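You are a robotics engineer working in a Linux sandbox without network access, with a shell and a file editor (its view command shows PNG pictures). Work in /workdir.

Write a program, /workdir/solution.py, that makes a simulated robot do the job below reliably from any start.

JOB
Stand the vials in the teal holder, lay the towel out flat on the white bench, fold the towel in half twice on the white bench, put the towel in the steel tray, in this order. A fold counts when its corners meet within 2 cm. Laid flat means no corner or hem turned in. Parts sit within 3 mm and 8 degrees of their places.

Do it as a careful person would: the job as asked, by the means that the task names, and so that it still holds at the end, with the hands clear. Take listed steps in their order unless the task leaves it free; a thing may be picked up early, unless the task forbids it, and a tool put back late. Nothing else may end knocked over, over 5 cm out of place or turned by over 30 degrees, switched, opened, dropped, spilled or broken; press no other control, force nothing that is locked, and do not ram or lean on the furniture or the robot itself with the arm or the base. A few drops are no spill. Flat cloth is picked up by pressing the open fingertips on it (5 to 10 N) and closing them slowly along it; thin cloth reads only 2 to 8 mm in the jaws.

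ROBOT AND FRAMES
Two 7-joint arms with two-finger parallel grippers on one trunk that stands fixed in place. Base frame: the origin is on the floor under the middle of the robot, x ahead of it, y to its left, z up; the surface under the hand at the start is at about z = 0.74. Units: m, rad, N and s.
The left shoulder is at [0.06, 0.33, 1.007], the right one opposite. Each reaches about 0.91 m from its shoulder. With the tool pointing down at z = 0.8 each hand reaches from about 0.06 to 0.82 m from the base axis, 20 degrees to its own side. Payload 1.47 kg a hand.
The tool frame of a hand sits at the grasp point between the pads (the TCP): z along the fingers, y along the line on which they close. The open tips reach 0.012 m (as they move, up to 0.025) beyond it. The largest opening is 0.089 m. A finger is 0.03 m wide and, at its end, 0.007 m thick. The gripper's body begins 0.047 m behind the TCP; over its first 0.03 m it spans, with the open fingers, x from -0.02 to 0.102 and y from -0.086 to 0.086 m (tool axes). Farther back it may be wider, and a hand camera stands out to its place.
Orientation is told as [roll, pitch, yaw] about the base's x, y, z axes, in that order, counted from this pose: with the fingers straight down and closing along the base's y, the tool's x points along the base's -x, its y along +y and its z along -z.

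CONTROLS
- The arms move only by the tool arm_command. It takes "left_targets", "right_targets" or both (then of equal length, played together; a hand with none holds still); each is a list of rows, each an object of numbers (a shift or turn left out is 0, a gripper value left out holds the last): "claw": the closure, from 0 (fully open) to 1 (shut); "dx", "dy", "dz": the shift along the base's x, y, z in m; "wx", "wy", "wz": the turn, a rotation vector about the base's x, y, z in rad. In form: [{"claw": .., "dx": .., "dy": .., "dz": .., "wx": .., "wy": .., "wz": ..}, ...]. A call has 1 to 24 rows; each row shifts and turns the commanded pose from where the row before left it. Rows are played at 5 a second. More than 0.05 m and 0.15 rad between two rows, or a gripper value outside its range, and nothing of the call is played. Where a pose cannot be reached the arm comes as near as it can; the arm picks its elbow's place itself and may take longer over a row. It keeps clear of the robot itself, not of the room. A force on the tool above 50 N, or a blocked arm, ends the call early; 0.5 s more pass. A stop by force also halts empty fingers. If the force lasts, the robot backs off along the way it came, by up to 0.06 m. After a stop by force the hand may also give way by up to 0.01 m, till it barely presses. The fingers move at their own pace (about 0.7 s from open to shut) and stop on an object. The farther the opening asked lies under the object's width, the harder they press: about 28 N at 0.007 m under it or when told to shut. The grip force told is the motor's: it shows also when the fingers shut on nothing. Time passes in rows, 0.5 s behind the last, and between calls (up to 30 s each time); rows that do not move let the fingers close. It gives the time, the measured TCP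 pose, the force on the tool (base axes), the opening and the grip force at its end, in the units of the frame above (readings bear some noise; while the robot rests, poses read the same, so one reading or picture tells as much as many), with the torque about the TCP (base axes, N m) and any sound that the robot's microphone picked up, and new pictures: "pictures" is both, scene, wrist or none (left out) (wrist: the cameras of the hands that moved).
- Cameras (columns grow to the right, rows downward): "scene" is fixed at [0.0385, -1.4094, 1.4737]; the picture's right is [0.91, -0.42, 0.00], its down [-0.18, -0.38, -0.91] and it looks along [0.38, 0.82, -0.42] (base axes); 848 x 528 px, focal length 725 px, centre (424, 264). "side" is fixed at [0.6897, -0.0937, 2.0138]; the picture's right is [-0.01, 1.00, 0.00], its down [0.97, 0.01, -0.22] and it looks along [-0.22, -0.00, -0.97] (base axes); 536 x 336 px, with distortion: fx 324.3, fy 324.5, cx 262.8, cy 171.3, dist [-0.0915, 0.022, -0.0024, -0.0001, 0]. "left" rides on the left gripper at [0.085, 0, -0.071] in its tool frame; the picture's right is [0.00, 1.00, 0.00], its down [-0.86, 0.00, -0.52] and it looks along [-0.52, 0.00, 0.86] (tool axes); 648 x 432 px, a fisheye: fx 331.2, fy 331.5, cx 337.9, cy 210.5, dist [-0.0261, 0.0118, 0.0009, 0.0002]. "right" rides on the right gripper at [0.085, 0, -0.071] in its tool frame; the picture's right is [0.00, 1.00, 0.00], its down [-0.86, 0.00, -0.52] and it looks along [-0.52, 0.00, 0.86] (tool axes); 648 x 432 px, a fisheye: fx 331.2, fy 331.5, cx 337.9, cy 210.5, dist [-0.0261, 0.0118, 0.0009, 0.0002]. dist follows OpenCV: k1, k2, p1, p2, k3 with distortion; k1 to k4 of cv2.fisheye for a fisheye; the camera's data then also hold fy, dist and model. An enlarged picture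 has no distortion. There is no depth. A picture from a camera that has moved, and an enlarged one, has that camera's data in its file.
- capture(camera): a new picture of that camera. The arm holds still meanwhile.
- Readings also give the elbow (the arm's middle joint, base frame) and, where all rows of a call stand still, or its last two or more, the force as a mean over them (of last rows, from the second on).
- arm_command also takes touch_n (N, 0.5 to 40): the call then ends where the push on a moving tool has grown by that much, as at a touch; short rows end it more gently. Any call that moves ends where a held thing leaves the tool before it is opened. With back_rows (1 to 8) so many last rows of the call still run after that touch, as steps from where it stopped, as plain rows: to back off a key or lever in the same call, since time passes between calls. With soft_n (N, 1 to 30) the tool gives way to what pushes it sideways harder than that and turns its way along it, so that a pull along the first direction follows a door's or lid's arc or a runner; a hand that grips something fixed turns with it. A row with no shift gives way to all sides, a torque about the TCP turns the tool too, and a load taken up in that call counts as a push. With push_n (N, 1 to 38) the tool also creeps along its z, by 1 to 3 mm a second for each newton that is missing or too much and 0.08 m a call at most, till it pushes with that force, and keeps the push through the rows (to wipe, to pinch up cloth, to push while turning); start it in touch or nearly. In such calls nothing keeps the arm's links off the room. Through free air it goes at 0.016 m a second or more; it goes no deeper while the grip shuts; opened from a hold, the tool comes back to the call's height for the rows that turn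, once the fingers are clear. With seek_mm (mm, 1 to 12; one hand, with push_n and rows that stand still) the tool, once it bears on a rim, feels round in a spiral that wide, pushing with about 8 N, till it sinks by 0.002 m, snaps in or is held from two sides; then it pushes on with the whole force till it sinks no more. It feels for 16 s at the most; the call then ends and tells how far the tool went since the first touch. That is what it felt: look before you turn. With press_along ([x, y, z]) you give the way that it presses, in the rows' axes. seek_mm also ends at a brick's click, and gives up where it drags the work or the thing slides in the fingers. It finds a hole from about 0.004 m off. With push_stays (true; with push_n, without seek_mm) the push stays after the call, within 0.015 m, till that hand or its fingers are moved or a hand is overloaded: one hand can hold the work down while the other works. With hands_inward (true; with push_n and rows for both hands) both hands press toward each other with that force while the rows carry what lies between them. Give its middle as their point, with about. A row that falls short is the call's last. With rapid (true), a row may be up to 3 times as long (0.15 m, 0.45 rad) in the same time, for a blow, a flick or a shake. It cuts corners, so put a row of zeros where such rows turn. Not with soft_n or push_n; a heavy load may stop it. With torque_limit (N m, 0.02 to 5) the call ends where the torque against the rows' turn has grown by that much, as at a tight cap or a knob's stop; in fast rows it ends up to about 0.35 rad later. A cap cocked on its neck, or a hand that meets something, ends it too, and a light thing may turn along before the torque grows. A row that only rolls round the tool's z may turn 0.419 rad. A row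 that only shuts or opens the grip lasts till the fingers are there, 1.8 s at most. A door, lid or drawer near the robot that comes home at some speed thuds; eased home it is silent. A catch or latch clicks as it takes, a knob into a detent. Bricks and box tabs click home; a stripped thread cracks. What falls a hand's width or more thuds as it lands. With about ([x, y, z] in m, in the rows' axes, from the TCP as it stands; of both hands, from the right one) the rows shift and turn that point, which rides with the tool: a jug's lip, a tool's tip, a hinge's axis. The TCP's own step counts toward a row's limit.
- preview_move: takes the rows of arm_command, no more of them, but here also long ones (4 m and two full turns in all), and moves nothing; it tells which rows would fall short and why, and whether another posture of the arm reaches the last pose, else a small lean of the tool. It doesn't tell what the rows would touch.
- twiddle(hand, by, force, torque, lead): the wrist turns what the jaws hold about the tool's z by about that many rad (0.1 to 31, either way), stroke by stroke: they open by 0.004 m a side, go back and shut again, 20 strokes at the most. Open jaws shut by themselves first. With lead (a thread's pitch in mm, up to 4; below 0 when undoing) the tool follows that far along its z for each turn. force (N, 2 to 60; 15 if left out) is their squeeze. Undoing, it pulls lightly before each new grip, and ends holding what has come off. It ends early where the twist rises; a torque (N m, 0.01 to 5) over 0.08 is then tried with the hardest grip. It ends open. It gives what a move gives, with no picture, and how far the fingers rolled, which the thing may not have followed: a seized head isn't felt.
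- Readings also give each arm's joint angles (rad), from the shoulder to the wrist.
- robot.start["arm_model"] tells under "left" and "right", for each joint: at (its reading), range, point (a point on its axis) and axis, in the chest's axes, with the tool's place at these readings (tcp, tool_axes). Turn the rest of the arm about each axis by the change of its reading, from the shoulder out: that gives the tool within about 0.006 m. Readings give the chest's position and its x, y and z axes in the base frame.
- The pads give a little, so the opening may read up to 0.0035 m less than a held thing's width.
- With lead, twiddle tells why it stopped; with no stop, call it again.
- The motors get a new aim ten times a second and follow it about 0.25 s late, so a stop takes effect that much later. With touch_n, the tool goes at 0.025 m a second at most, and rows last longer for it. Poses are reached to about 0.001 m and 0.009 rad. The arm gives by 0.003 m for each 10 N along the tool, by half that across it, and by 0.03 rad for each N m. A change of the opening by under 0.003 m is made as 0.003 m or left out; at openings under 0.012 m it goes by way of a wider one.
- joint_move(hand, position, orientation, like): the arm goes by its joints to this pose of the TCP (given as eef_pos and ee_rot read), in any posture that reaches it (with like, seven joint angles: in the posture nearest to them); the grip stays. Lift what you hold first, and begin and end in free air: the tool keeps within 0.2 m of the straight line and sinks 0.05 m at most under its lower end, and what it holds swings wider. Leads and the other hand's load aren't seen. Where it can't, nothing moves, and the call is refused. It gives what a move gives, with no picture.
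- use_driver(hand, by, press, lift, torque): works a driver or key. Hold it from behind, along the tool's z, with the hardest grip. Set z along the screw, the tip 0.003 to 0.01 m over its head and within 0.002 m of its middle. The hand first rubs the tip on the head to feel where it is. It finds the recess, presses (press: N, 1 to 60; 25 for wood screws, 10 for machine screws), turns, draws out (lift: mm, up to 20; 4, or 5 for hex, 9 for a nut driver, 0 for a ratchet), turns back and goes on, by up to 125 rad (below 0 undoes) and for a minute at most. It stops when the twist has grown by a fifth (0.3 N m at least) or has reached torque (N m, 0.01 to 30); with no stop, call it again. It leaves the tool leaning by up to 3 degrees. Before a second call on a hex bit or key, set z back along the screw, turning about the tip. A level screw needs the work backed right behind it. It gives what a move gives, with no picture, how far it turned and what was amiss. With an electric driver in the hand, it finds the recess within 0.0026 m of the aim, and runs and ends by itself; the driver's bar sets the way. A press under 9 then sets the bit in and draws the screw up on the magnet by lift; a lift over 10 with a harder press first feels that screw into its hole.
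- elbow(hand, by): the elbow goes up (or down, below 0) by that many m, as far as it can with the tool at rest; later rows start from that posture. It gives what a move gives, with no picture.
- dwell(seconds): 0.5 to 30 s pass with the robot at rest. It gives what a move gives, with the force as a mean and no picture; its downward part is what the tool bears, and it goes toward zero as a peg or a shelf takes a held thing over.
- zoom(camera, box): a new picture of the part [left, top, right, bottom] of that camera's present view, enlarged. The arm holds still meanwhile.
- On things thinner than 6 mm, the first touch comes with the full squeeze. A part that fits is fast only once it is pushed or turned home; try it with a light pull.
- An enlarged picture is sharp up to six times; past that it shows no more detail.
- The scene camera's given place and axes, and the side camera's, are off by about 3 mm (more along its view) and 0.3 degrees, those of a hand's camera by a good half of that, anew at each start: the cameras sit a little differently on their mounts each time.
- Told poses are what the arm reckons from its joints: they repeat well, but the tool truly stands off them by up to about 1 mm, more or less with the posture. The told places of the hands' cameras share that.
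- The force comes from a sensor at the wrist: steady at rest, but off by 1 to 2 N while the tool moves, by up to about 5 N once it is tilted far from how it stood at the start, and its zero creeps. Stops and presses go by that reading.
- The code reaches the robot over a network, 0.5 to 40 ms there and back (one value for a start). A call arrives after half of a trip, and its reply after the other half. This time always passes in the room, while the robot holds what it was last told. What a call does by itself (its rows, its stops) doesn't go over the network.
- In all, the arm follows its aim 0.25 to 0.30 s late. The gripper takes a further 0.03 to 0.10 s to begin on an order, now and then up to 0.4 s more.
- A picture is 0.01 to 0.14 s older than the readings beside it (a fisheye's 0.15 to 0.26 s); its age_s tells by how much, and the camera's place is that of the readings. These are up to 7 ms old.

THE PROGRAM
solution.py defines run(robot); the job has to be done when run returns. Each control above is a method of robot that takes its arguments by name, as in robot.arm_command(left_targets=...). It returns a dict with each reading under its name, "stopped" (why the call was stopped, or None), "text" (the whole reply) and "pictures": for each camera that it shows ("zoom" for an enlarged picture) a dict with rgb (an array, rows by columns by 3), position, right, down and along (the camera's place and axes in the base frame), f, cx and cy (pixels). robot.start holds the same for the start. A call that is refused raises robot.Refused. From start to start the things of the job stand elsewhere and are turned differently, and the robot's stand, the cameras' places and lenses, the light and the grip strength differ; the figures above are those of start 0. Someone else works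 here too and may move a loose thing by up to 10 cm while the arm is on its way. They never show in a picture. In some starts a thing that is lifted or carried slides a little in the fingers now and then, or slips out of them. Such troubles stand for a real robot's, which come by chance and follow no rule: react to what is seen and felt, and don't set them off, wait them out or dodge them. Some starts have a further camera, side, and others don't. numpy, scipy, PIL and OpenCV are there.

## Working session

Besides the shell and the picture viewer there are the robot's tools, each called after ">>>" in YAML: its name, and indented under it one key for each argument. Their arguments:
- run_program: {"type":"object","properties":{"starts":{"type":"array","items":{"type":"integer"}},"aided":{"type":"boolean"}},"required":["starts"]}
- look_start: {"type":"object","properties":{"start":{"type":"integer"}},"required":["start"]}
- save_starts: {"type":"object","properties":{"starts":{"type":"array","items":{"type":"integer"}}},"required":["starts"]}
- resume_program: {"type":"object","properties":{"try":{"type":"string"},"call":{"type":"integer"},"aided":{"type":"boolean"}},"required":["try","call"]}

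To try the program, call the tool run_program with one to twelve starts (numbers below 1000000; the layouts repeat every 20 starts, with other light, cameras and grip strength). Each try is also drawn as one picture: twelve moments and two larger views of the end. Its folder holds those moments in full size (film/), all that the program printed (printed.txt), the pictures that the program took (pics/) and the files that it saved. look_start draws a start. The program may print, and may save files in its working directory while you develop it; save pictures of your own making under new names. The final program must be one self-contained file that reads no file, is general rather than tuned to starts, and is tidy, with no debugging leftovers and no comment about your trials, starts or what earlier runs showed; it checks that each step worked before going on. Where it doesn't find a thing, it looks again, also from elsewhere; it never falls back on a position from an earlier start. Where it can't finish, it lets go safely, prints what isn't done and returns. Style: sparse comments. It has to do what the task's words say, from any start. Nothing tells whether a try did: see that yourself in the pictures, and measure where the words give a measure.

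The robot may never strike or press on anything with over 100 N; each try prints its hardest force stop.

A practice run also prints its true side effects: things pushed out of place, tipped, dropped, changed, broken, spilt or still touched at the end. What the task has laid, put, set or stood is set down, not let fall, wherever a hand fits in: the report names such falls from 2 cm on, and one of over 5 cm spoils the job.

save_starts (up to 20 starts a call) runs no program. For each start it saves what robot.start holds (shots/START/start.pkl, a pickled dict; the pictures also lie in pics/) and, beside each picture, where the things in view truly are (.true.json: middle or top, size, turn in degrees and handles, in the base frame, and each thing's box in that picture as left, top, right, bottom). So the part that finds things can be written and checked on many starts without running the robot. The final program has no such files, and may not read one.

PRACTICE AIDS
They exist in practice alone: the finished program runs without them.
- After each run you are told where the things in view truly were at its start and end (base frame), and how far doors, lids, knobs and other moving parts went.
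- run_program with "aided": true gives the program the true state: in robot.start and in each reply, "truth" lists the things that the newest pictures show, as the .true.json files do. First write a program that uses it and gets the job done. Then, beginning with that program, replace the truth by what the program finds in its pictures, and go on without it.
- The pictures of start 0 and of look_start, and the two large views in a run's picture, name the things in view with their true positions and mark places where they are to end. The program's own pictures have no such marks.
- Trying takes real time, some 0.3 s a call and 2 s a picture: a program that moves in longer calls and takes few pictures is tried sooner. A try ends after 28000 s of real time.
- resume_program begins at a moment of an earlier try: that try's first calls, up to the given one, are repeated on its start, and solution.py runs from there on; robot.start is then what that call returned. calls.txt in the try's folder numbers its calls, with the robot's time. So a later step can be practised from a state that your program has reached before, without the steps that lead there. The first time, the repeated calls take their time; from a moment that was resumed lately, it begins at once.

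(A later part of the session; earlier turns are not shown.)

```bash
cd /workdir && python3 -c "
import pickle,json
import numpy as np, cv2
for s in range(20):
    d=pickle.load(open(f'shots/{s}/start.pkl','rb'))
    t=json.load(open(f'shots/{s}/pics/000_scene.true.json'))
    print(s,list(d['pictures']),d['left_eef_pos'],d['right_eef_pos'],d['pictures']['scene']['position'],d['pictures'].get('side',{}).get('position'), d['chest position'])
    print('   ',json.dumps(t)[:1500])
"

```

```text
0 ['scene', 'right', 'left', 'side'] [0.4022, 0.2289, 1.0578] [0.4848, -0.1168, 0.9955] [ 0.0385 -1.4094  1.4737] [ 0.6897 -0.0937  2.0138] [0.0, 0.0001, 1.0071]
    {"time_s": 0.0, "things": [{"name": "spore vial", "centre": [0.261, 0.24, 0.774], "size": [0.014, 0.014, 0.06], "yaw": -90.0, "tilt": 0, "foot_top_z": [0.744, 0.804], "box": [217, 237, 224, 256]}, {"name": "spore vial", "centre": [0.261, 0.195, 0.774], "size": [0.014, 0.014, 0.06], "yaw": -90.0, "tilt": 0, "foot_top_z": [0.744, 0.804], "box": [220, 243, 228, 263]}, {"name": "spore vial", "centre": [0.261, 0.15, 0.774], "size": [0.014, 0.014, 0.06], "yaw": -90.0, "tilt": 0, "foot_top_z": [0.744, 0.804], "box": [224, 250, 232, 271]}, {"name": "towel", "centre": [0.473, 0.19, 0.761], "corners": [[0.605, 0.195, 0.753], [0.496, 0.336, 0.741], [0.395, 0.191, 0.762], [0.423, 0.067, 0.75]], "top_z": 0.813, "own_corners": [[0.473, 0.168, 0.741], [0.423, 0.067, 0.75], [0.546, 0.221, 0.741], [0.496, 0.336, 0.741]], "lies_open": 0.24, "box": [282, 222, 364, 274]}, {"name": "white bench", "top": [0.543, -0.105, 0.74], "size": [0.978, 0.668], "yaw": -90.0}, {"name": "tray", "top": [0.427, -0.415, 0.744], "size": [0.244, 0.244], "yaw": -90.0}, {"name": "steel tray", "centre": [0.409, -0.415, 0.76], "size": [0.25, 0.286, 0.04], "yaw":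 -90.0, "tilt": 0, "foot_top_z": [0.74, 0.78], "box": [289, 322, 485, 446]}]}
1 ['scene', 'right', 'left', 'side'] [0.3807, 0.2647, 1.1011] [0.3901, -0.037, 1.0668] [ 0.3883 -1.1083  1.124 ] [ 0.576  -0.1863  2.022 ] [0.0001, 0.0001, 1.0068]
    {"time_s": 0.0, "things": [{"name": "spore vial", "centre": [0.261, 0.34, 0.774], "size": [0.014, 0.014, 0.06], "yaw": -90.0, "tilt": 0, "foot_top_z": [0.744, 0.804], "box": [240, 234, 248, 256]}, {"name": "spore vial", "centre": [0.261, 0.295, 0.774], "size": [0.014, 0.014, 0.06], "yaw": -90.0, "tilt": 0, "foot_top_z": [0.744, 0.804], "box": [239, 239, 247, 262]}, {"name": "spore vial", "centre": [0.261, 0.25, 0.774], "size": [0.014, 0.014, 0.06], "yaw": -90.0, "tilt": 0, "foot_top_z": [0.744, 0.804], "box": [237, 244, 245, 268]}, {"name": "towel", "centre": [0.473, 0.29, 0.761], "corners": [[0.605, 0.295, 0.753], [0.496, 0.436, 0.741], [0.395, 0.291, 0.762], [0.423, 0.167, 0.75]], "top_z": 0.813, "own_corners": [[0.473, 0.268, 0.741], [0.423, 0.167, 0.75], [0.546, 0.321, 0.741], [0.496, 0.436, 0.741]], "lies_open": 0.24, "box": [310, 231, 410, 280]}, {"name": "white bench", "top": [0.543, -0.005, 0.74], "size": [0.978, 0.668], "yaw": -90.0}, {"name": "tray", "top": [0.427, -0.315, 0.744], "size": [0.244, 0.244], "yaw": -90.0}, {"name": "steel tray", "centre": [0.409, -0.315, 0.76], "size": [0.25, 0.286, 0.04], "yaw": -90.0, "tilt": 0, "foot_top_z": [0.74, 0.78], "box": [203, 326, 464, 454]}]}
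2 ['scene', 'right', 'left', 'side'] [0.365, 0.2849, 1.0867] [0.3869, -0.0612, 1.0952] [ 0.4603 -1.0908  1.2034] [ 0.5268 -0.1691  2.0256] [-0.0001, 0.0, 1.007]
    {"time_s": 0.0, "things": [{"name": "spore vial", "centre": [0.261, 0.34, 0.774], "size": [0.014, 0.014, 0.06], "yaw": -90.0, "tilt": 0, "foot_top_z": [0.744, 0.804], "box": [256, 204, 264, 226]}, {"name": "spore vial", "centre": [0.261, 0.295, 0.774], "size": [0.014, 0.014, 0.06], "yaw": -90.0, "tilt": 0, "foot_top_z": [0.744, 0.804], "box": [253, 210, 262, 233]}, {"name": "spore vial", "centre": [0.261, 0.25, 0.774], "size": [0.014, 0.014, 0.06], "yaw": -90.0, "tilt": 0, "foot_top_z": [0.744, 0.804], "box": [250, 216, 259, 240]}, {"name": "towel", "centre": [0.473, 0.29, 0.761], "corners": [[0.605, 0.295, 0.753], [0.496, 0.436, 0.741], [0.395, 0.291, 0.762], [0.423, 0.167, 0.75]], "top_z": 0.813, "own_corners": [[0.473, 0.268, 0.741], [0.423, 0.167, 0.75], [0.546, 0.321, 0.741], [0.496, 0.436, 0.741]], "lies_open": 0.24, "box": [325, 203, 428, 256]}, {"name": "white bench", "top": [0.543, -0.005, 0.74], "size": [0.978, 0.668], "yaw": -90.0}, {"name": "tray", "top": [0.427, -0.315, 0.744], "size": [0.244, 0.244], "yaw": -90.0}, {"name": "steel tray", "centre": [0.409, -0.315, 0.76], "size": [0.25, 0.286, 0.04], "yaw": -90.0, "tilt": 0, "foot_top_z": [0.74, 0.78], "box": [191, 320, 446, 457]}]}
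3 ['scene', 'right', 'left', 'side'] [0.4673, 0.3565, 1.0014] [0.4566, -0.0747, 1.0334] [ 0.6152 -1.0363  1.3256] [ 0.6557 -0.1673  2.0062] [-0.0001, -0.0, 1.0069]
    {"time_s": 0.0, "things": [{"name": "spore vial", "centre": [0.261, 0.34, 0.774], "size": [0.014, 0.014, 0.06], "yaw": -90.0, "tilt": 0, "foot_top_z": [0.744, 0.804], "box": [346, 163, 353, 182]}, {"name": "spore vial", "centre": [0.261, 0.295, 0.774], "size": [0.014, 0.014, 0.06], "yaw": -90.0, "tilt": 0, "foot_top_z": [0.744, 0.804], "box": [342, 170, 349, 189]}, {"name": "spore vial", "centre": [0.261, 0.25, 0.774], "size": [0.014, 0.014, 0.06], "yaw": -90.0, "tilt": 0, "foot_top_z": [0.744, 0.804], "box": [337, 177, 344, 197]}, {"name": "towel", "centre": [0.473, 0.29, 0.761], "corners": [[0.605, 0.295, 0.753], [0.496, 0.436, 0.741], [0.395, 0.291, 0.762], [0.423, 0.167, 0.75]], "top_z": 0.813, "own_corners": [[0.473, 0.268, 0.741], [0.423, 0.167, 0.75], [0.546, 0.321, 0.741], [0.496, 0.436, 0.741]], "lies_open": 0.24, "box": [400, 170, 489, 218]}, {"name": "white bench", "top": [0.543, -0.005, 0.74], "size": [0.978, 0.668], "yaw": -90.0}, {"name": "tray", "top": [0.427, -0.315, 0.744], "size": [0.244, 0.244], "yaw": -90.0}, {"name": "steel tray", "centre": [0.409, -0.315, 0.76], "size": [0.25, 0.286, 0.04], "yaw": -90.0, "tilt": 0, "foot_top_z": [0.74, 0.78], "box": [242, 288, 449, 420]}, {"name": "measuring flask", "centre": [0.809, 0.395, 0.845], "size": [0.071, 0.071, 0.21], "yaw": -80.0, "tilt": 0, "foot_top_z": [0.74, 0.95], "box": [559, 104, 589, 193]}]}
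4 ['scene', 'right', 'left', 'side'] [0.3616, 0.1499, 1.0953] [0.4271, -0.1779, 1.0263] [0.7173 0.9201 1.3511] [ 0.2394 -0.5103  2.3041] [0.0001, 0.0001, 1.007]
    {"time_s": 0.0, "things": [{"name": "spore vial", "centre": [0.361, 0.24, 0.774], "size": [0.014, 0.014, 0.06], "yaw": -90.0, "tilt": 0, "foot_top_z": [0.744, 0.804], "box": [474, 355, 486, 389]}, {"name": "spore vial", "centre": [0.361, 0.195, 0.774], "size": [0.014, 0.014, 0.06], "yaw": -90.0, "tilt": 0, "foot_top_z": [0.744, 0.804], "box": [459, 336, 470, 370]}, {"name": "spore vial", "centre": [0.361, 0.15, 0.774], "size": [0.014, 0.014, 0.06], "yaw": -90.0, "tilt": 0, "foot_top_z": [0.744, 0.804], "box": [446, 320, 457, 352]}, {"name": "towel", "centre": [0.573, 0.19, 0.761], "corners": [[0.705, 0.195, 0.753], [0.596, 0.336, 0.741], [0.495, 0.191, 0.762], [0.523, 0.067, 0.75]], "top_z": 0.813, "own_corners": [[0.573, 0.168, 0.741], [0.523, 0.067, 0.75], [0.646, 0.221, 0.741], [0.596, 0.336, 0.741]], "lies_open": 0.24, "box": [206, 336, 371, 499]}, {"name": "white bench", "top": [0.643, -0.105, 0.74], "size": [0.978, 0.668], "yaw": -90.0}, {"name": "tray", "top": [0.527, -0.415, 0.744], "size": [0.244, 0.244], "yaw": -90.0}, {"name": "steel tray", "centre": [0.509, -0.415, 0.76], "size": [0.25, 0.286, 0.04], "yaw": -90.0, "tilt": 0, "foot_top_z": [0.74, 0.78], "box": [183, 175, 345, 259]}]}
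5 ['scene', 'right', 'left', 'side'] [0.4519, 0.2762, 1.0455] [0.3723, -0.1201, 1.0805] [-0.034  -1.0934  1.1639] [ 0.6066 -0.3921  1.9915] [-0.0001, -0.0001, 1.0068]
    {"time_s": 0.0, "things": [{"name": "spore vial", "centre": [0.261, 0.24, 0.774], "size": [0.014, 0.014, 0.06], "yaw": -90.0, "tilt": 0, "foot_top_z": [0.744, 0.804], "box": [116, 270, 125, 296]}, {"name": "spore vial", "centre": [0.261, 0.195, 0.774], "size": [0.014, 0.014, 0.06], "yaw": -90.0, "tilt": 0, "foot_top_z": [0.744, 0.804], "box": [122, 276, 132, 303]}, {"name": "spore vial", "centre": [0.261, 0.15, 0.774], "size": [0.014, 0.014, 0.06], "yaw": -90.0, "tilt": 0, "foot_top_z": [0.744, 0.804], "box": [129, 282, 140, 309]}, {"name": "towel", "centre": [0.473, 0.19, 0.761], "corners": [[0.605, 0.195, 0.753], [0.496, 0.336, 0.741], [0.395, 0.191, 0.762], [0.423, 0.067, 0.75]], "top_z": 0.813, "own_corners": [[0.473, 0.168, 0.741], [0.423, 0.067, 0.75], [0.546, 0.221, 0.741], [0.496, 0.336, 0.741]], "lies_open": 0.24, "box": [204, 251, 306, 308]}, {"name": "white bench", "top": [0.543, -0.105, 0.74], "size": [0.978, 0.668], "yaw": -90.0}, {"name": "tray", "top": [0.427, -0.415, 0.744], "size": [0.244, 0.244], "yaw": -90.0}, {"name": "measuring flask", "centre": [0.809, 0.295, 0.845], "size": [0.071, 0.071, 0.21], "yaw": -80.0, "tilt": 0, "foot_top_z": [0.74, 0.95], "box": [350, 161, 381, 255]}, {"name": "steel tray", "centre": [0.409, -0.415, 0.76], "size": [0.25, 0.286, 0.04], "yaw": -90.0, "tilt": 0, "foot_top_z": [0.74, 0.78], "box": [259, 338, 544, 494]}]}
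6 ['scene', 'right', 'left', 'side'] [0.4321, 0.1663, 1.0276] [0.432, -0.1662, 1.0229] [0.6137 0.9657 1.242 ] [ 0.6435 -0.3546  2.0027] [0.0, -0.0001, 1.0069]
    {"time_s": 0.0, "things": [{"name": "spore vial", "centre": [0.311, 0.24, 0.774], "size": [0.014, 0.014, 0.06], "yaw": -90.0, "tilt": 0, "foot_top_z": [0.744, 0.804], "box": [475, 343, 488, 380]}, {"name": "spore vial", "centre": [0.311, 0.195, 0.774], "size": [0.014, 0.014, 0.06], "yaw": -90.0, "tilt": 0, "foot_top_z": [0.744, 0.804], "box": [463, 327, 474, 363]}, {"name": "spore vial", "centre": [0.311, 0.15, 0.774], "size": [0.014, 0.014, 0.06], "yaw": -90.0, "tilt": 0, "foot_top_z": [0.744, 0.804], "box": [451, 312, 462, 346]}, {"name": "towel", "centre": [0.523, 0.19, 0.761], "corners": [[0.655, 0.195, 0.753], [0.546, 0.336, 0.741], [0.445, 0.191, 0.762], [0.473, 0.067, 0.75]], "top_z": 0.813, "own_corners": [[0.523, 0.168, 0.741], [0.473, 0.067, 0.75], [0.596, 0.221, 0.741], [0.546, 0.336, 0.741]], "lies_open": 0.24, "box": [194, 322, 367, 476]}, {"name": "white bench", "top": [0.593, -0.105, 0.74], "size": [0.978, 0.668], "yaw": -90.0}, {"name": "tray", "top": [0.477, -0.415, 0.744], "size": [0.244, 0.244], "yaw": -90.0}, {"name": "steel tray", "centre": [0.459, -0.415, 0.76], "size": [0.25, 0.286, 0.04], "yaw": -90.0, "tilt": 0, "foot_top_z": [0.74, 0.78], "box": [211, 190, 367, 261]}]}
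7 ['scene', 'right', 'left', 'side'] [0.4056, 0.4068, 1.0981] [0.4623, -0.0247, 1.0896] [ 0.5238 -1.4585  1.148 ] [ 0.7308 -0.0063  2.0068] [-0.0, -0.0001, 1.007]
    {"time_s": 0.0, "things": [{"name": "spore vial", "centre": [0.261, 0.34, 0.774], "size": [0.014, 0.014, 0.06], "yaw": -90.0, "tilt": 0, "foot_top_z": [0.744, 0.804], "box": [306, 246, 312, 265]}, {"name": "spore vial", "centre": [0.261, 0.295, 0.774], "size": [0.014, 0.014, 0.06], "yaw": -90.0, "tilt": 0, "foot_top_z": [0.744, 0.804], "box": [304, 250, 310, 269]}, {"name": "spore vial", "centre": [0.261, 0.25, 0.774], "size": [0.014, 0.014, 0.06], "yaw": -90.0, "tilt": 0, "foot_top_z": [0.744, 0.804], "box": [301, 253, 307, 273]}, {"name": "towel", "centre": [0.473, 0.29, 0.761], "corners": [[0.605, 0.295, 0.753], [0.496, 0.436, 0.741], [0.395, 0.291, 0.762], [0.423, 0.167, 0.75]], "top_z": 0.813, "own_corners": [[0.473, 0.268, 0.741], [0.423, 0.167, 0.75], [0.546, 0.321, 0.741], [0.496, 0.436, 0.741]], "lies_open": 0.24, "box": [361, 247, 446, 286]}, {"name": "white bench", "top": [0.543, -0.005, 0.74], "size": [0.978, 0.668], "yaw": -90.0}, {"name": "tray", "top": [0.427, -0.315, 0.744], "size": [0.244, 0.244], "yaw": -90.0}]}
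8 ['scene', 'right', 'left', 'side'] [0.4485, 0.2555, 1.0209] [0.3618, -0.1499, 1.0991] [ 0.1733 -1.1622  1.2011] [ 0.708  -0.3911  1.9774] [-0.0, 0.0001, 1.0069]
    {"time_s": 0.0, "things": [{"name": "spore vial", "centre": [0.261, 0.24, 0.774], "size": [0.014, 0.014, 0.06], "yaw": -90.0, "tilt": 0, "foot_top_z": [0.744, 0.804], "box": [167, 240, 176, 264]}, {"name": "spore vial", "centre": [0.261, 0.195, 0.774], "size": [0.014, 0.014, 0.06], "yaw": -90.0, "tilt": 0, "foot_top_z": [0.744, 0.804], "box": [169, 246, 178, 271]}, {"name": "spore vial", "centre": [0.261, 0.15, 0.774], "size": [0.014, 0.014, 0.06], "yaw": -90.0, "tilt": 0, "foot_top_z": [0.744, 0.804], "box": [172, 253, 182, 279]}, {"name": "towel", "centre": [0.473, 0.19, 0.761], "corners": [[0.605, 0.195, 0.753], [0.496, 0.336, 0.741], [0.395, 0.191, 0.762], [0.423, 0.067, 0.75]], "top_z": 0.813, "own_corners": [[0.473, 0.168, 0.741], [0.423, 0.067, 0.75], [0.546, 0.221, 0.741], [0.496, 0.336, 0.741]], "lies_open": 0.24, "box": [249, 227, 352, 285]}, {"name": "white bench", "top": [0.543, -0.105, 0.74], "size": [0.978, 0.668], "yaw": -90.0}, {"name": "tray", "top": [0.427, -0.415, 0.744], "size": [0.244, 0.244], "yaw": -90.0}, {"name": "measuring flask", "centre": [0.809, 0.295, 0.845], "size": [0.071, 0.071, 0.21], "yaw": -80.0, "tilt": 0, "foot_top_z": [0.74, 0.95], "box": [408, 140, 439, 236]}, {"name": "steel tray", "centre": [0.409, -0.415, 0.76], "size": [0.25, 0.286, 0.04], "yaw": -90.0, "tilt": 0, "foot_top_z": [0.74, 0.78], "box": [227, 333, 507, 494]}]}
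9 ['scene', 'right', 'left', 'side'] [0.4197, 0.1957, 1.0542] [0.3782, -0.1009, 1.0639] [ 0.1699 -1.1347  1.2786] [ 0.7727 -0.3797  2.3275] [0.0001, 0.0001, 1.007]
    {"time_s": 0.0, "things": [{"name": "spore vial", "centre": [0.261, 0.24, 0.774], "size": [0.014, 0.014, 0.06], "yaw": -90.0, "tilt": 0, "foot_top_z": [0.744, 0.804], "box": [168, 226, 177, 250]}, {"name": "spore vial", "centre": [0.261, 0.195, 0.774], "size": [0.014, 0.014, 0.06], "yaw": -90.0, "tilt": 0, "foot_top_z": [0.744, 0.804], "box": [171, 233, 180, 258]}, {"name": "spore vial", "centre": [0.261, 0.15, 0.774], "size": [0.014, 0.014, 0.06], "yaw": -90.0, "tilt": 0, "foot_top_z": [0.744, 0.804], "box": [174, 242, 185, 267]}, {"name": "towel", "centre": [0.473, 0.19, 0.761], "corners": [[0.605, 0.195, 0.753], [0.496, 0.336, 0.741], [0.395, 0.191, 0.762], [0.423, 0.067, 0.75]], "top_z": 0.813, "own_corners": [[0.473, 0.168, 0.741], [0.423, 0.067, 0.75], [0.546, 0.221, 0.741], [0.496, 0.336, 0.741]], "lies_open": 0.24, "box": [251, 211, 354, 273]}, {"name": "white bench", "top": [0.543, -0.105, 0.74], "size": [0.978, 0.668], "yaw": -90.0}, {"name": "tray", "top": [0.427, -0.415, 0.744], "size": [0.244, 0.244], "yaw": -90.0}, {"name": "steel tray", "centre": [0.409, -0.415, 0.76], "size": [0.25, 0.286, 0.04], "yaw": -90.0, "tilt": 0, "foot_top_z": [0.74, 0.78], "box": [235, 333, 512, 510]}]}
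10 ['scene', 'right', 'left', 'side'] [0.4976, 0.3815, 1.0396] [0.386, -0.063, 1.079] [ 0.3798 -1.3923  1.4024] [0.7286 0.0167 2.0018] [-0.0003, 0.0001, 1.0069]
    {"time_s": 0.0, "things": [{"name": "spore vial", "centre": [0.261, 0.34, 0.774], "size": [0.014, 0.014, 0.06], "yaw": -90.0, "tilt": 0, "foot_top_z": [0.744, 0.804], "box": [294, 218, 300, 237]}, {"name": "spore vial", "centre": [0.261, 0.295, 0.774], "size": [0.014, 0.014, 0.06], "yaw": -90.0, "tilt": 0, "foot_top_z": [0.744, 0.804], "box": [293, 224, 300, 243]}, {"name": "spore vial", "centre": [0.261, 0.25, 0.774], "size": [0.014, 0.014, 0.06], "yaw": -90.0, "tilt": 0, "foot_top_z": [0.744, 0.804], "box": [292, 231, 299, 250]}, {"name": "towel", "centre": [0.473, 0.29, 0.761], "corners": [[0.605, 0.295, 0.753], [0.496, 0.436, 0.741], [0.395, 0.291, 0.762], [0.423, 0.167, 0.75]], "top_z": 0.813, "own_corners": [[0.473, 0.268, 0.741], [0.423, 0.167, 0.75], [0.546, 0.321, 0.741], [0.496, 0.436, 0.741]], "lies_open": 0.24, "box": [352, 216, 436, 263]}, {"name": "white bench", "top": [0.543, -0.005, 0.74], "size": [0.978, 0.668], "yaw": -90.0}, {"name": "tray", "top": [0.427, -0.315, 0.744], "size": [0.244, 0.244], "yaw": -90.0}, {"name": "measuring flask", "centre": [0.809, 0.395, 0.845], "size": [0.071, 0.071, 0.21], "yaw": -80.0, "tilt": 0, "foot_top_z": [0.74, 0.95], "box": [494, 148, 521, 229]}, {"name": "steel tray", "centre": [0.409, -0.315, 0.76], "size": [0.25, 0.286, 0.04], "yaw": -90.0, "tilt": 0, "foot_top_z": [0.74, 0.78], "box": [282, 319, 463, 422]}, {"name": "measuring cylinder", "centre": [0.809, 0.615, 0.865], "size": [0.066, 0.057, 0.25], "yaw": -100.0, "til
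11 ['scene', 'right', 'left', 'side'] [0.4106, 0.2133, 1.0975] [0.4389, -0.1465, 1.0004] [0.4566 0.9704 1.3631] [ 0.6895 -0.1521  2.0368] [-0.0001, -0.0001, 1.0069]
    {"time_s": 0.0, "things": [{"name": "spore vial", "centre": [0.411, 0.29, 0.774], "size": [0.014, 0.014, 0.06], "yaw": -90.0, "tilt": 0, "foot_top_z": [0.744, 0.804], "box": [434, 358, 445, 390]}, {"name": "spore vial", "centre": [0.411, 0.245, 0.774], "size": [0.014, 0.014, 0.06], "yaw": -90.0, "tilt": 0, "foot_top_z": [0.744, 0.804], "box": [433, 337, 443, 367]}, {"name": "spore vial", "centre": [0.411, 0.2, 0.774], "size": [0.014, 0.014, 0.06], "yaw": -90.0, "tilt": 0, "foot_top_z": [0.744, 0.804], "box": [431, 318, 441, 348]}, {"name": "towel", "centre": [0.623, 0.24, 0.761], "corners": [[0.755, 0.245, 0.753], [0.646, 0.386, 0.741], [0.545, 0.241, 0.762], [0.573, 0.117, 0.75]], "top_z": 0.813, "own_corners": [[0.623, 0.218, 0.741], [0.573, 0.117, 0.75], [0.696, 0.271, 0.741], [0.646, 0.386, 0.741]], "lies_open": 0.24, "box": [194, 314, 345, 455]}, {"name": "white bench", "top": [0.693, -0.055, 0.74], "size": [0.978, 0.668], "yaw": -90.0}, {"name": "tray", "top": [0.577, -0.365, 0.744], "size": [0.244, 0.244], "yaw": -90.0}, {"name": "steel tray", "centre": [0.559, -0.365, 0.76], "size": [0.25, 0.286, 0.04], "yaw": -90.0, "tilt": 0, "foot_top_z": [0.74, 0.78], "box": [282, 158, 421, 222]}]}
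12 ['scene', 'right', 'left', 'side'] [0.4174, 0.1996, 1.0605] [0.4273, -0.178, 1.0507] [ 0.1415 -1.0985  1.3497] [ 0.7561 -0.3109  1.9771] [0.0, 0.0, 1.0067]
    {"time_s": 0.0, "things": [{"name": "spore vial", "centre": [0.261, 0.24, 0.774], "size": [0.014, 0.014, 0.06], "yaw": -90.0, "tilt": 0, "foot_top_z": [0.744, 0.804], "box": [171, 219, 180, 243]}, {"name": "spore vial", "centre": [0.261, 0.195, 0.774], "size": [0.014, 0.014, 0.06], "yaw": -90.0, "tilt": 0, "foot_top_z": [0.744, 0.804], "box": [175, 228, 184, 252]}, {"name": "spore vial", "centre": [0.261, 0.15, 0.774], "size": [0.014, 0.014, 0.06], "yaw": -90.0, "tilt": 0, "foot_top_z": [0.744, 0.804], "box": [179, 237, 190, 262]}, {"name": "towel", "centre": [0.473, 0.19, 0.761], "corners": [[0.605, 0.195, 0.753], [0.496, 0.336, 0.741], [0.395, 0.191, 0.762], [0.423, 0.067, 0.75]], "top_z": 0.813, "own_corners": [[0.473, 0.168, 0.741], [0.423, 0.067, 0.75], [0.546, 0.221, 0.741], [0.496, 0.336, 0.741]], "lies_open": 0.24, "box": [254, 200, 355, 266]}, {"name": "white bench", "top": [0.543, -0.105, 0.74], "size": [0.978, 0.668], "yaw": -90.0}, {"name": "tray", "top": [0.427, -0.415, 0.744], "size": [0.244, 0.244], "yaw": -90.0}, {"name": "steel tray", "centre": [0.409, -0.415, 0.76], "size": [0.25, 0.286, 0.04], "yaw": -90.0, "tilt": 0, "foot_top_z": [0.74, 0.78], "box": [258, 331, 528, 519]}]}
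13 ['scene', 'right', 'left', 'side'] [0.3944, 0.2426, 1.0883] [0.3743, -0.1156, 1.0779] [ 0.2171 -1.1414  1.292 ] [ 0.6569 -0.3369  1.9961] [0.0001, 0.0, 1.007]
    {"time_s": 0.0, "things": [{"name": "spore vial", "centre": [0.261, 0.24, 0.774], "size": [0.014, 0.014, 0.06], "yaw": -90.0, "tilt": 0, "foot_top_z": [0.744, 0.804], "box": [229, 216, 236, 238]}, {"name": "spore vial", "centre": [0.261, 0.195, 0.774], "size": [0.014, 0.014, 0.06], "yaw": -90.0, "tilt": 0, "foot_top_z": [0.744, 0.804], "box": [230, 223, 239, 246]}, {"name": "spore vial", "centre": [0.261, 0.15, 0.774], "size": [0.014, 0.014, 0.06], "yaw": -90.0, "tilt": 0, "foot_top_z": [0.744, 0.804], "box": [232, 231, 241, 254]}, {"name": "towel", "centre": [0.473, 0.19, 0.761], "corners": [[0.605, 0.195, 0.753], [0.496, 0.336, 0.741], [0.395, 0.191, 0.762], [0.423, 0.067, 0.75]], "top_z": 0.813, "own_corners": [[0.473, 0.168, 0.741], [0.423, 0.067, 0.75], [0.546, 0.221, 0.741], [0.496, 0.336, 0.741]], "lies_open": 0.24, "box": [301, 206, 394, 262]}, {"name": "white bench", "top": [0.543, -0.105, 0.74], "size": [0.978, 0.668], "yaw": -90.0}, {"name": "tray", "top": [0.427, -0.415, 0.744], "size": [0.244, 0.244], "yaw": -90.0}, {"name": "steel tray", "centre": [0.409, -0.415, 0.76], "size": [0.25, 0.286, 0.04], "yaw": -90.0, "tilt": 0, "foot_top_z": [0.74, 0.78], "box": [272, 322, 519, 481]}]}
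14 ['scene', 'right', 'left', 'side'] [0.4393, 0.3038, 1.0281] [0.4592, -0.0619, 1.0117] [0.5463 1.0277 1.3408] [ 0.3734 -0.3244  1.988 ] [0.0, 0.0001, 1.0071]
    {"time_s": 0.0, "things": [{"name": "spore vial", "centre": [0.261, 0.34, 0.774], "size": [0.014, 0.014, 0.06], "yaw": -90.0, "tilt": 0, "foot_top_z": [0.744, 0.804], "box": [498, 354, 510, 388]}, {"name": "spore vial", "centre": [0.261, 0.295, 0.774], "size": [0.014, 0.014, 0.06], "yaw": -90.0, "tilt": 0, "foot_top_z": [0.744, 0.804], "box": [486, 334, 498, 368]}, {"name": "spore vial", "centre": [0.261, 0.25, 0.774], "size": [0.014, 0.014, 0.06], "yaw": -90.0, "tilt": 0, "foot_top_z": [0.744, 0.804], "box": [476, 316, 487, 349]}, {"name": "towel", "centre": [0.473, 0.29, 0.761], "corners": [[0.605, 0.295, 0.753], [0.496, 0.436, 0.741], [0.395, 0.291, 0.762], [0.423, 0.167, 0.75]], "top_z": 0.813, "own_corners": [[0.473, 0.268, 0.741], [0.423, 0.167, 0.75], [0.546, 0.321, 0.741], [0.496, 0.436, 0.741]], "lies_open": 0.24, "box": [228, 325, 393, 485]}, {"name": "white bench", "top": [0.543, -0.005, 0.74], "size": [0.978, 0.668], "yaw": -90.0}, {"name": "tray", "top": [0.427, -0.315, 0.744], "size": [0.244, 0.244], "yaw": -90.0}, {"name": "steel tray", "centre": [0.409, -0.315, 0.76], "size": [0.25, 0.286, 0.04], "yaw": -90.0, "tilt": 0, "foot_top_z": [0.74, 0.78], "box": [243, 165, 396, 241]}, {"name": "measuring flask", "centre": [0.809, 0.395, 0.845], "size": [0.071, 0.071, 0.21], "yaw": -80.0, "tilt": 0, "foot_top_z": [0.74, 0.95], "box": [0, 379, 66, 528]}]}
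15 ['scene', 'right', 'left', 'side'] [0.4045, 0.2242, 1.0717] [0.3793, -0.0979, 1.0596] [ 0.3666 -1.1439  1.0836] [0.7054 0.1024 2.0238] [0.0, 0.0001, 1.0069]
    {"time_s": 0.0, "things": [{"name": "spore vial", "centre": [0.411, 0.29, 0.774], "size": [0.014, 0.014, 0.06], "yaw": -90.0, "tilt": 0, "foot_top_z": [0.744, 0.804], "box": [227, 256, 234, 278]}, {"name": "spore vial", "centre": [0.411, 0.245, 0.774], "size": [0.014, 0.014, 0.06], "yaw": -90.0, "tilt": 0, "foot_top_z": [0.744, 0.804], "box": [228, 260, 236, 281]}, {"name": "spore vial", "centre": [0.411, 0.2, 0.774], "size": [0.014, 0.014, 0.06], "yaw": -90.0, "tilt": 0, "foot_top_z": [0.744, 0.804], "box": [229, 265, 237, 287]}, {"name": "towel", "centre": [0.623, 0.24, 0.761], "corners": [[0.755, 0.245, 0.753], [0.646, 0.386, 0.741], [0.545, 0.241, 0.762], [0.573, 0.117, 0.75]], "top_z": 0.813, "own_corners": [[0.623, 0.218, 0.741], [0.573, 0.117, 0.75], [0.696, 0.271, 0.741], [0.646, 0.386, 0.741]], "lies_open": 0.24, "box": [297, 249, 390, 295]}, {"name": "white bench", "top": [0.693, -0.055, 0.74], "size": [0.978, 0.668], "yaw": -90.0}, {"name": "tray", "top": [0.577, -0.365, 0.744], "size": [0.244, 0.244], "yaw": -90.0}, {"name": "steel tray", "centre": [0.559, -0.365, 0.76], "size": [0.25, 0.286, 0.04], "yaw": -90.0, "tilt": 0, "foot_top_z": [0.74, 0.78], "box": [256, 326, 510, 447]}]}
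16 ['scene', 'right', 'left', 'side'] [0.4277, 0.1744, 1.03] [0.4424, -0.1354, 1.0434] [ 0.4874 -1.2168  1.0868] [ 0.4285 -0.0181  2.0374] [-0.0001, 0.0003, 1.007]
    {"time_s": 0.0, "things": [{"name": "spore vial", "centre": [0.261, 0.24, 0.774], "size": [0.014, 0.014, 0.06], "yaw": -90.0, "tilt": 0, "foot_top_z": [0.744, 0.804], "box": [259, 229, 267, 251]}, {"name": "spore vial", "centre": [0.261, 0.195, 0.774], "size": [0.014, 0.014, 0.06], "yaw": -90.0, "tilt": 0, "foot_top_z": [0.744, 0.804], "box": [256, 233, 264, 256]}, {"name": "spore vial", "centre": [0.261, 0.15, 0.774], "size": [0.014, 0.014, 0.06], "yaw": -90.0, "tilt": 0, "foot_top_z": [0.744, 0.804], "box": [252, 238, 260, 261]}, {"name": "towel", "centre": [0.473, 0.19, 0.761], "corners": [[0.605, 0.195, 0.753], [0.496, 0.336, 0.741], [0.395, 0.191, 0.762], [0.423, 0.067, 0.75]], "top_z": 0.813, "own_corners": [[0.473, 0.168, 0.741], [0.423, 0.067, 0.75], [0.546, 0.221, 0.741], [0.496, 0.336, 0.741]], "lies_open": 0.24, "box": [326, 228, 428, 276]}, {"name": "white bench", "top": [0.543, -0.105, 0.74], "size": [0.978, 0.668], "yaw": -90.0}, {"name": "tray", "top": [0.427, -0.415, 0.744], "size": [0.244, 0.244], "yaw": -90.0}, {"name": "steel tray", "centre": [0.409, -0.415, 0.76], "size": [0.25, 0.286, 0.04], "yaw": -90.0, "tilt": 0, "foot_top_z": [0.74, 0.78], "box": [175, 318, 434, 432]}]}
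17 ['scene', 'right', 'left', 'side'] [0.4491, 0.3937, 1.0174] [0.4623, -0.0119, 1.0116] [ 0.4369 -1.0685  1.2727] [ 0.6714 -0.2324  1.9914] [-0.0, 0.0, 1.0072]
    {"time_s": 0.0, "things": [{"name": "spore vial", "centre": [0.261, 0.34, 0.774], "size": [0.014, 0.014, 0.06], "yaw": -90.0, "tilt": 0, "foot_top_z": [0.744, 0.804], "box": [249, 189, 257, 212]}, {"name": "spore vial", "centre": [0.261, 0.295, 0.774], "size": [0.014, 0.014, 0.06], "yaw": -90.0, "tilt": 0, "foot_top_z": [0.744, 0.804], "box": [246, 196, 255, 220]}, {"name": "spore vial", "centre": [0.261, 0.25, 0.774], "size": [0.014, 0.014, 0.06], "yaw": -90.0, "tilt": 0, "foot_top_z": [0.744, 0.804], "box": [244, 204, 253, 228]}, {"name": "towel", "centre": [0.473, 0.29, 0.761], "corners": [[0.605, 0.295, 0.753], [0.496, 0.436, 0.741], [0.395, 0.291, 0.762], [0.423, 0.167, 0.75]], "top_z": 0.813, "own_corners": [[0.473, 0.268, 0.741], [0.423, 0.167, 0.75], [0.546, 0.321, 0.741], [0.496, 0.436, 0.741]], "lies_open": 0.24, "box": [320, 187, 424, 245]}, {"name": "white bench", "top": [0.543, -0.005, 0.74], "size": [0.978, 0.668], "yaw": -90.0}, {"name": "tray", "top": [0.427, -0.315, 0.744], "size": [0.244, 0.244], "yaw": -90.0}, {"name": "steel tray", "centre": [0.409, -0.315, 0.76], "size": [0.25, 0.286, 0.04], "yaw": -90.0, "tilt": 0, "foot_top_z": [0.74, 0.78], "box": [200, 320, 454, 472]}, {"name": "measuring flask", "centre": [0.809, 0.395, 0.845], "size": [0.071, 0.071, 0.21], "yaw": -80.0, "tilt": 0, "foot_top_z": [0.74, 0.95], "box": [494, 105, 527, 204]}]}
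18 ['scene', 'right', 'left', 'side'] [0.4492, 0.4206, 1.0177] [0.4625, -0.0213, 1.0991] [ 0.6798 -1.0798  1.1508] [ 5.4120e-01 -2.0000e-04  2.0387e+00] [-0.0001, 0.0001, 1.007]
    {"time_s": 0.0, "things": [{"name": "spore vial", "centre": [0.261, 0.34, 0.774], "size": [0.014, 0.014, 0.06], "yaw": -90.0, "tilt": 0, "foot_top_z": [0.744, 0.804], "box": [352, 186, 359, 207]}, {"name": "spore vial", "centre": [0.261, 0.295, 0.774], "size": [0.014, 0.014, 0.06], "yaw": -90.0, "tilt": 0, "foot_top_z": [0.744, 0.804], "box": [347, 191, 354, 212]}, {"name": "spore vial", "centre": [0.261, 0.25, 0.774], "size": [0.014, 0.014, 0.06], "yaw": -90.0, "tilt": 0, "foot_top_z": [0.744, 0.804], "box": [340, 196, 348, 218]}, {"name": "towel", "centre": [0.473, 0.29, 0.761], "corners": [[0.605, 0.295, 0.753], [0.496, 0.436, 0.741], [0.395, 0.291, 0.762], [0.423, 0.167, 0.75]], "top_z": 0.813, "own_corners": [[0.473, 0.268, 0.741], [0.423, 0.167, 0.75], [0.546, 0.321, 0.741], [0.496, 0.436, 0.741]], "lies_open": 0.24, "box": [409, 192, 510, 240]}, {"name": "white bench", "top": [0.543, -0.005, 0.74], "size": [0.978, 0.668], "yaw": -90.0}, {"name": "tray", "top": [0.427, -0.315, 0.744], "size": [0.244, 0.244], "yaw": -90.0}, {"name": "measuring flask", "centre": [0.809, 0.395, 0.845], "size": [0.071, 0.071, 0.21], "yaw": -80.0, "tilt": 0, "foot_top_z": [0.74, 0.95], "box": [591, 122, 625, 223]}, {"name": "funnel lid", "centre": [0.274, 0.725, 0.752], "size": [0.05, 0.05, 0.025], "yaw": -90.0, "tilt": 0, "foot_top_z": [0.74, 0.765], "box": [390, 168, 408, 180]}, {"name": "measuring cylinder", "centre": [0.809, 0.615, 0.865], "size": [0.066, 0.057, 0.25], "yaw": -100.0, "ti
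19 ['scene', 'right', 'left', 'side'] [0.4569, 0.4495, 1.0322] [0.389, -0.0413, 1.0707] [ 0.3629 -0.9992  1.2961] [0.5865 0.0779 2.0317] [0.0002, -0.0001, 1.0071]
    {"time_s": 0.0, "things": [{"name": "spore vial", "centre": [0.311, 0.39, 0.774], "size": [0.014, 0.014, 0.06], "yaw": -90.0, "tilt": 0, "foot_top_z": [0.744, 0.804], "box": [238, 206, 246, 226]}, {"name": "spore vial", "centre": [0.311, 0.345, 0.774], "size": [0.014, 0.014, 0.06], "yaw": -90.0, "tilt": 0, "foot_top_z": [0.744, 0.804], "box": [238, 214, 247, 236]}, {"name": "spore vial", "centre": [0.311, 0.3, 0.774], "size": [0.014, 0.014, 0.06], "yaw": -90.0, "tilt": 0, "foot_top_z": [0.744, 0.804], "box": [237, 221, 247, 245]}, {"name": "towel", "centre": [0.523, 0.34, 0.761], "corners": [[0.655, 0.345, 0.753], [0.546, 0.486, 0.741], [0.445, 0.341, 0.762], [0.473, 0.217, 0.75]], "top_z": 0.813, "own_corners": [[0.523, 0.318, 0.741], [0.473, 0.217, 0.75], [0.596, 0.371, 0.741], [0.546, 0.486, 0.741]], "lies_open": 0.24, "box": [309, 200, 407, 257]}, {"name": "white bench", "top": [0.593, 0.045, 0.74], "size": [0.978, 0.668], "yaw": -90.0}, {"name": "tray", "top": [0.477, -0.265, 0.744], "size": [0.244, 0.244], "yaw": -90.0}, {"name": "steel tray", "centre": [0.459, -0.265, 0.76], "size": [0.25, 0.286, 0.04], "yaw": -90.0, "tilt": 0, "foot_top_z": [0.74, 0.78], "box": [248, 327, 492, 486]}]}
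```

```bash
cd /workdir && mkdir -p dev view && python3 -c "
import pickle,json
import numpy as np, cv2
for cam,sc in [('scene',0.5),('side',0.8),('left',0.65),('right',0.65)]:
    ims=[]
    for s in range(20):
        d=pickle.load(open(f'shots/{s}/start.pkl','rb'))
        p=d['pictures'][cam]
        im=p['rgb'][:,:,::-1].copy()
        print(s,cam,im.shape,p['f'],p.get('model'),p.get('dist'),p['cx'],p['cy']) if cam in('left',) else None
        im=cv2.resize(im,(424,270),interpolation=cv2.INTER_AREA)
        cv2.putText(im,str(s),(5,20),0,0.7,(0,0,255),2)
        ims.append(im)
    cv2.imwrite(f'view/all_{cam}.png',np.vstack([np.hstack(ims[i*4:i*4+4]) for i in range(5)]))
names={}
for s in [0,5,8]:
  for cam in ['scene','side','left','right']:
    for t in json.load(open(f'shots/{s}/pics/000_{cam}.true.json'))['things']:
        t.pop('box',None)
        names[json.dumps(t)]=1
for n in names: print(n)
"

```

```text
0 left (432, 648, 3) 331.2 fisheye [-0.0261  0.0118  0.0009  0.0002] 337.9 210.5
1 left (432, 648, 3) 331.2 fisheye [-0.0261  0.0118  0.0009  0.0002] 337.9 210.5
2 left (432, 648, 3) 331.2 fisheye [-0.0261  0.0118  0.0009  0.0002] 337.9 210.5
3 left (432, 648, 3) 331.2 fisheye [-0.0261  0.0118  0.0009  0.0002] 337.9 210.5
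4 left (432, 648, 3) 331.2 fisheye [-0.0261  0.0118  0.0009  0.0002] 337.9 210.5
5 left (432, 648, 3) 331.2 fisheye [-0.0261  0.0118  0.0009  0.0002] 337.9 210.5
6 left (432, 648, 3) 331.2 fisheye [-0.0261  0.0118  0.0009  0.0002] 337.9 210.5
7 left (432, 648, 3) 331.2 fisheye [-0.0261  0.0118  0.0009  0.0002] 337.9 210.5
8 left (432, 648, 3) 331.2 fisheye [-0.0261  0.0118  0.0009  0.0002] 337.9 210.5
9 left (432, 648, 3) 331.2 fisheye [-0.0261  0.0118  0.0009  0.0002] 337.9 210.5
10 left (432, 648, 3) 331.2 fisheye [-0.0261  0.0118  0.0009  0.0002] 337.9 210.5
11 left (432, 648, 3) 331.2 fisheye [-0.0261  0.0118  0.0009  0.0002] 337.9 210.5
12 left (432, 648, 3) 331.2 fisheye [-0.0261  0.0118  0.0009  0.0002] 337.9 210.5
13 left (432, 648, 3) 331.2 fisheye [-0.0261  0.0118  0.0009  0.0002] 337.9 210.5
14 left (432, 648, 3) 331.2 fisheye [-0.0261  0.0118  0.0009  0.0002] 337.9 210.5
15 left (432, 648, 3) 331.2 fisheye [-0.0261  0.0118  0.0009  0.0002] 337.9 210.5
16 left (432, 648, 3) 331.2 fisheye [-0.0261  0.0118  0.0009  0.0002] 337.9 210.5
17 left (432, 648, 3) 331.2 fisheye [-0.0261  0.0118  0.0009  0.0002] 337.9 210.5
18 left (432, 648, 3) 331.2 fisheye [-0.0261  0.0118  0.0009  0.0002] 337.9 210.5
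19 left (432, 648, 3) 331.2 fisheye [-0.0261  0.0118  0.0009  0.0002] 337.9 210.5
{"name": "spore vial", "centre": [0.261, 0.24, 0.774], "size": [0.014, 0.014, 0.06], "yaw": -90.0, "tilt": 0, "foot_top_z": [0.744, 0.804]}
{"name": "spore vial", "centre": [0.261, 0.195, 0.774], "size": [0.014, 0.014, 0.06], "yaw": -90.0, "tilt": 0, "foot_top_z": [0.744, 0.804]}
{"name": "spore vial", "centre": [0.261, 0.15, 0.774], "size": [0.014, 0.014, 0.06], "yaw": -90.0, "tilt": 0, "foot_top_z": [0.744, 0.804]}
{"name": "towel", "centre": [0.473, 0.19, 0.761], "corners": [[0.605, 0.195, 0.753], [0.496, 0.336, 0.741], [0.395, 0.191, 0.762], [0.423, 0.067, 0.75]], "top_z": 0.813, "own_corners": [[0.473, 0.168, 0.741], [0.423, 0.067, 0.75], [0.546, 0.221, 0.741], [0.496, 0.336, 0.741]], "lies_open": 0.24}
{"name": "white bench", "top": [0.543, -0.105, 0.74], "size": [0.978, 0.668], "yaw": -90.0}
{"name": "tray", "top": [0.427, -0.415, 0.744], "size": [0.244, 0.244], "yaw": -90.0}
{"name": "steel tray", "centre": [0.409, -0.415, 0.76], "size": [0.25, 0.286, 0.04], "yaw": -90.0, "tilt": 0, "foot_top_z": [0.74, 0.78]}
{"name": "measuring flask", "centre": [0.809, 0.295, 0.845], "size": [0.071, 0.071, 0.21], "yaw": -80.0, "tilt": 0, "foot_top_z": [0.74, 0.95]}
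```

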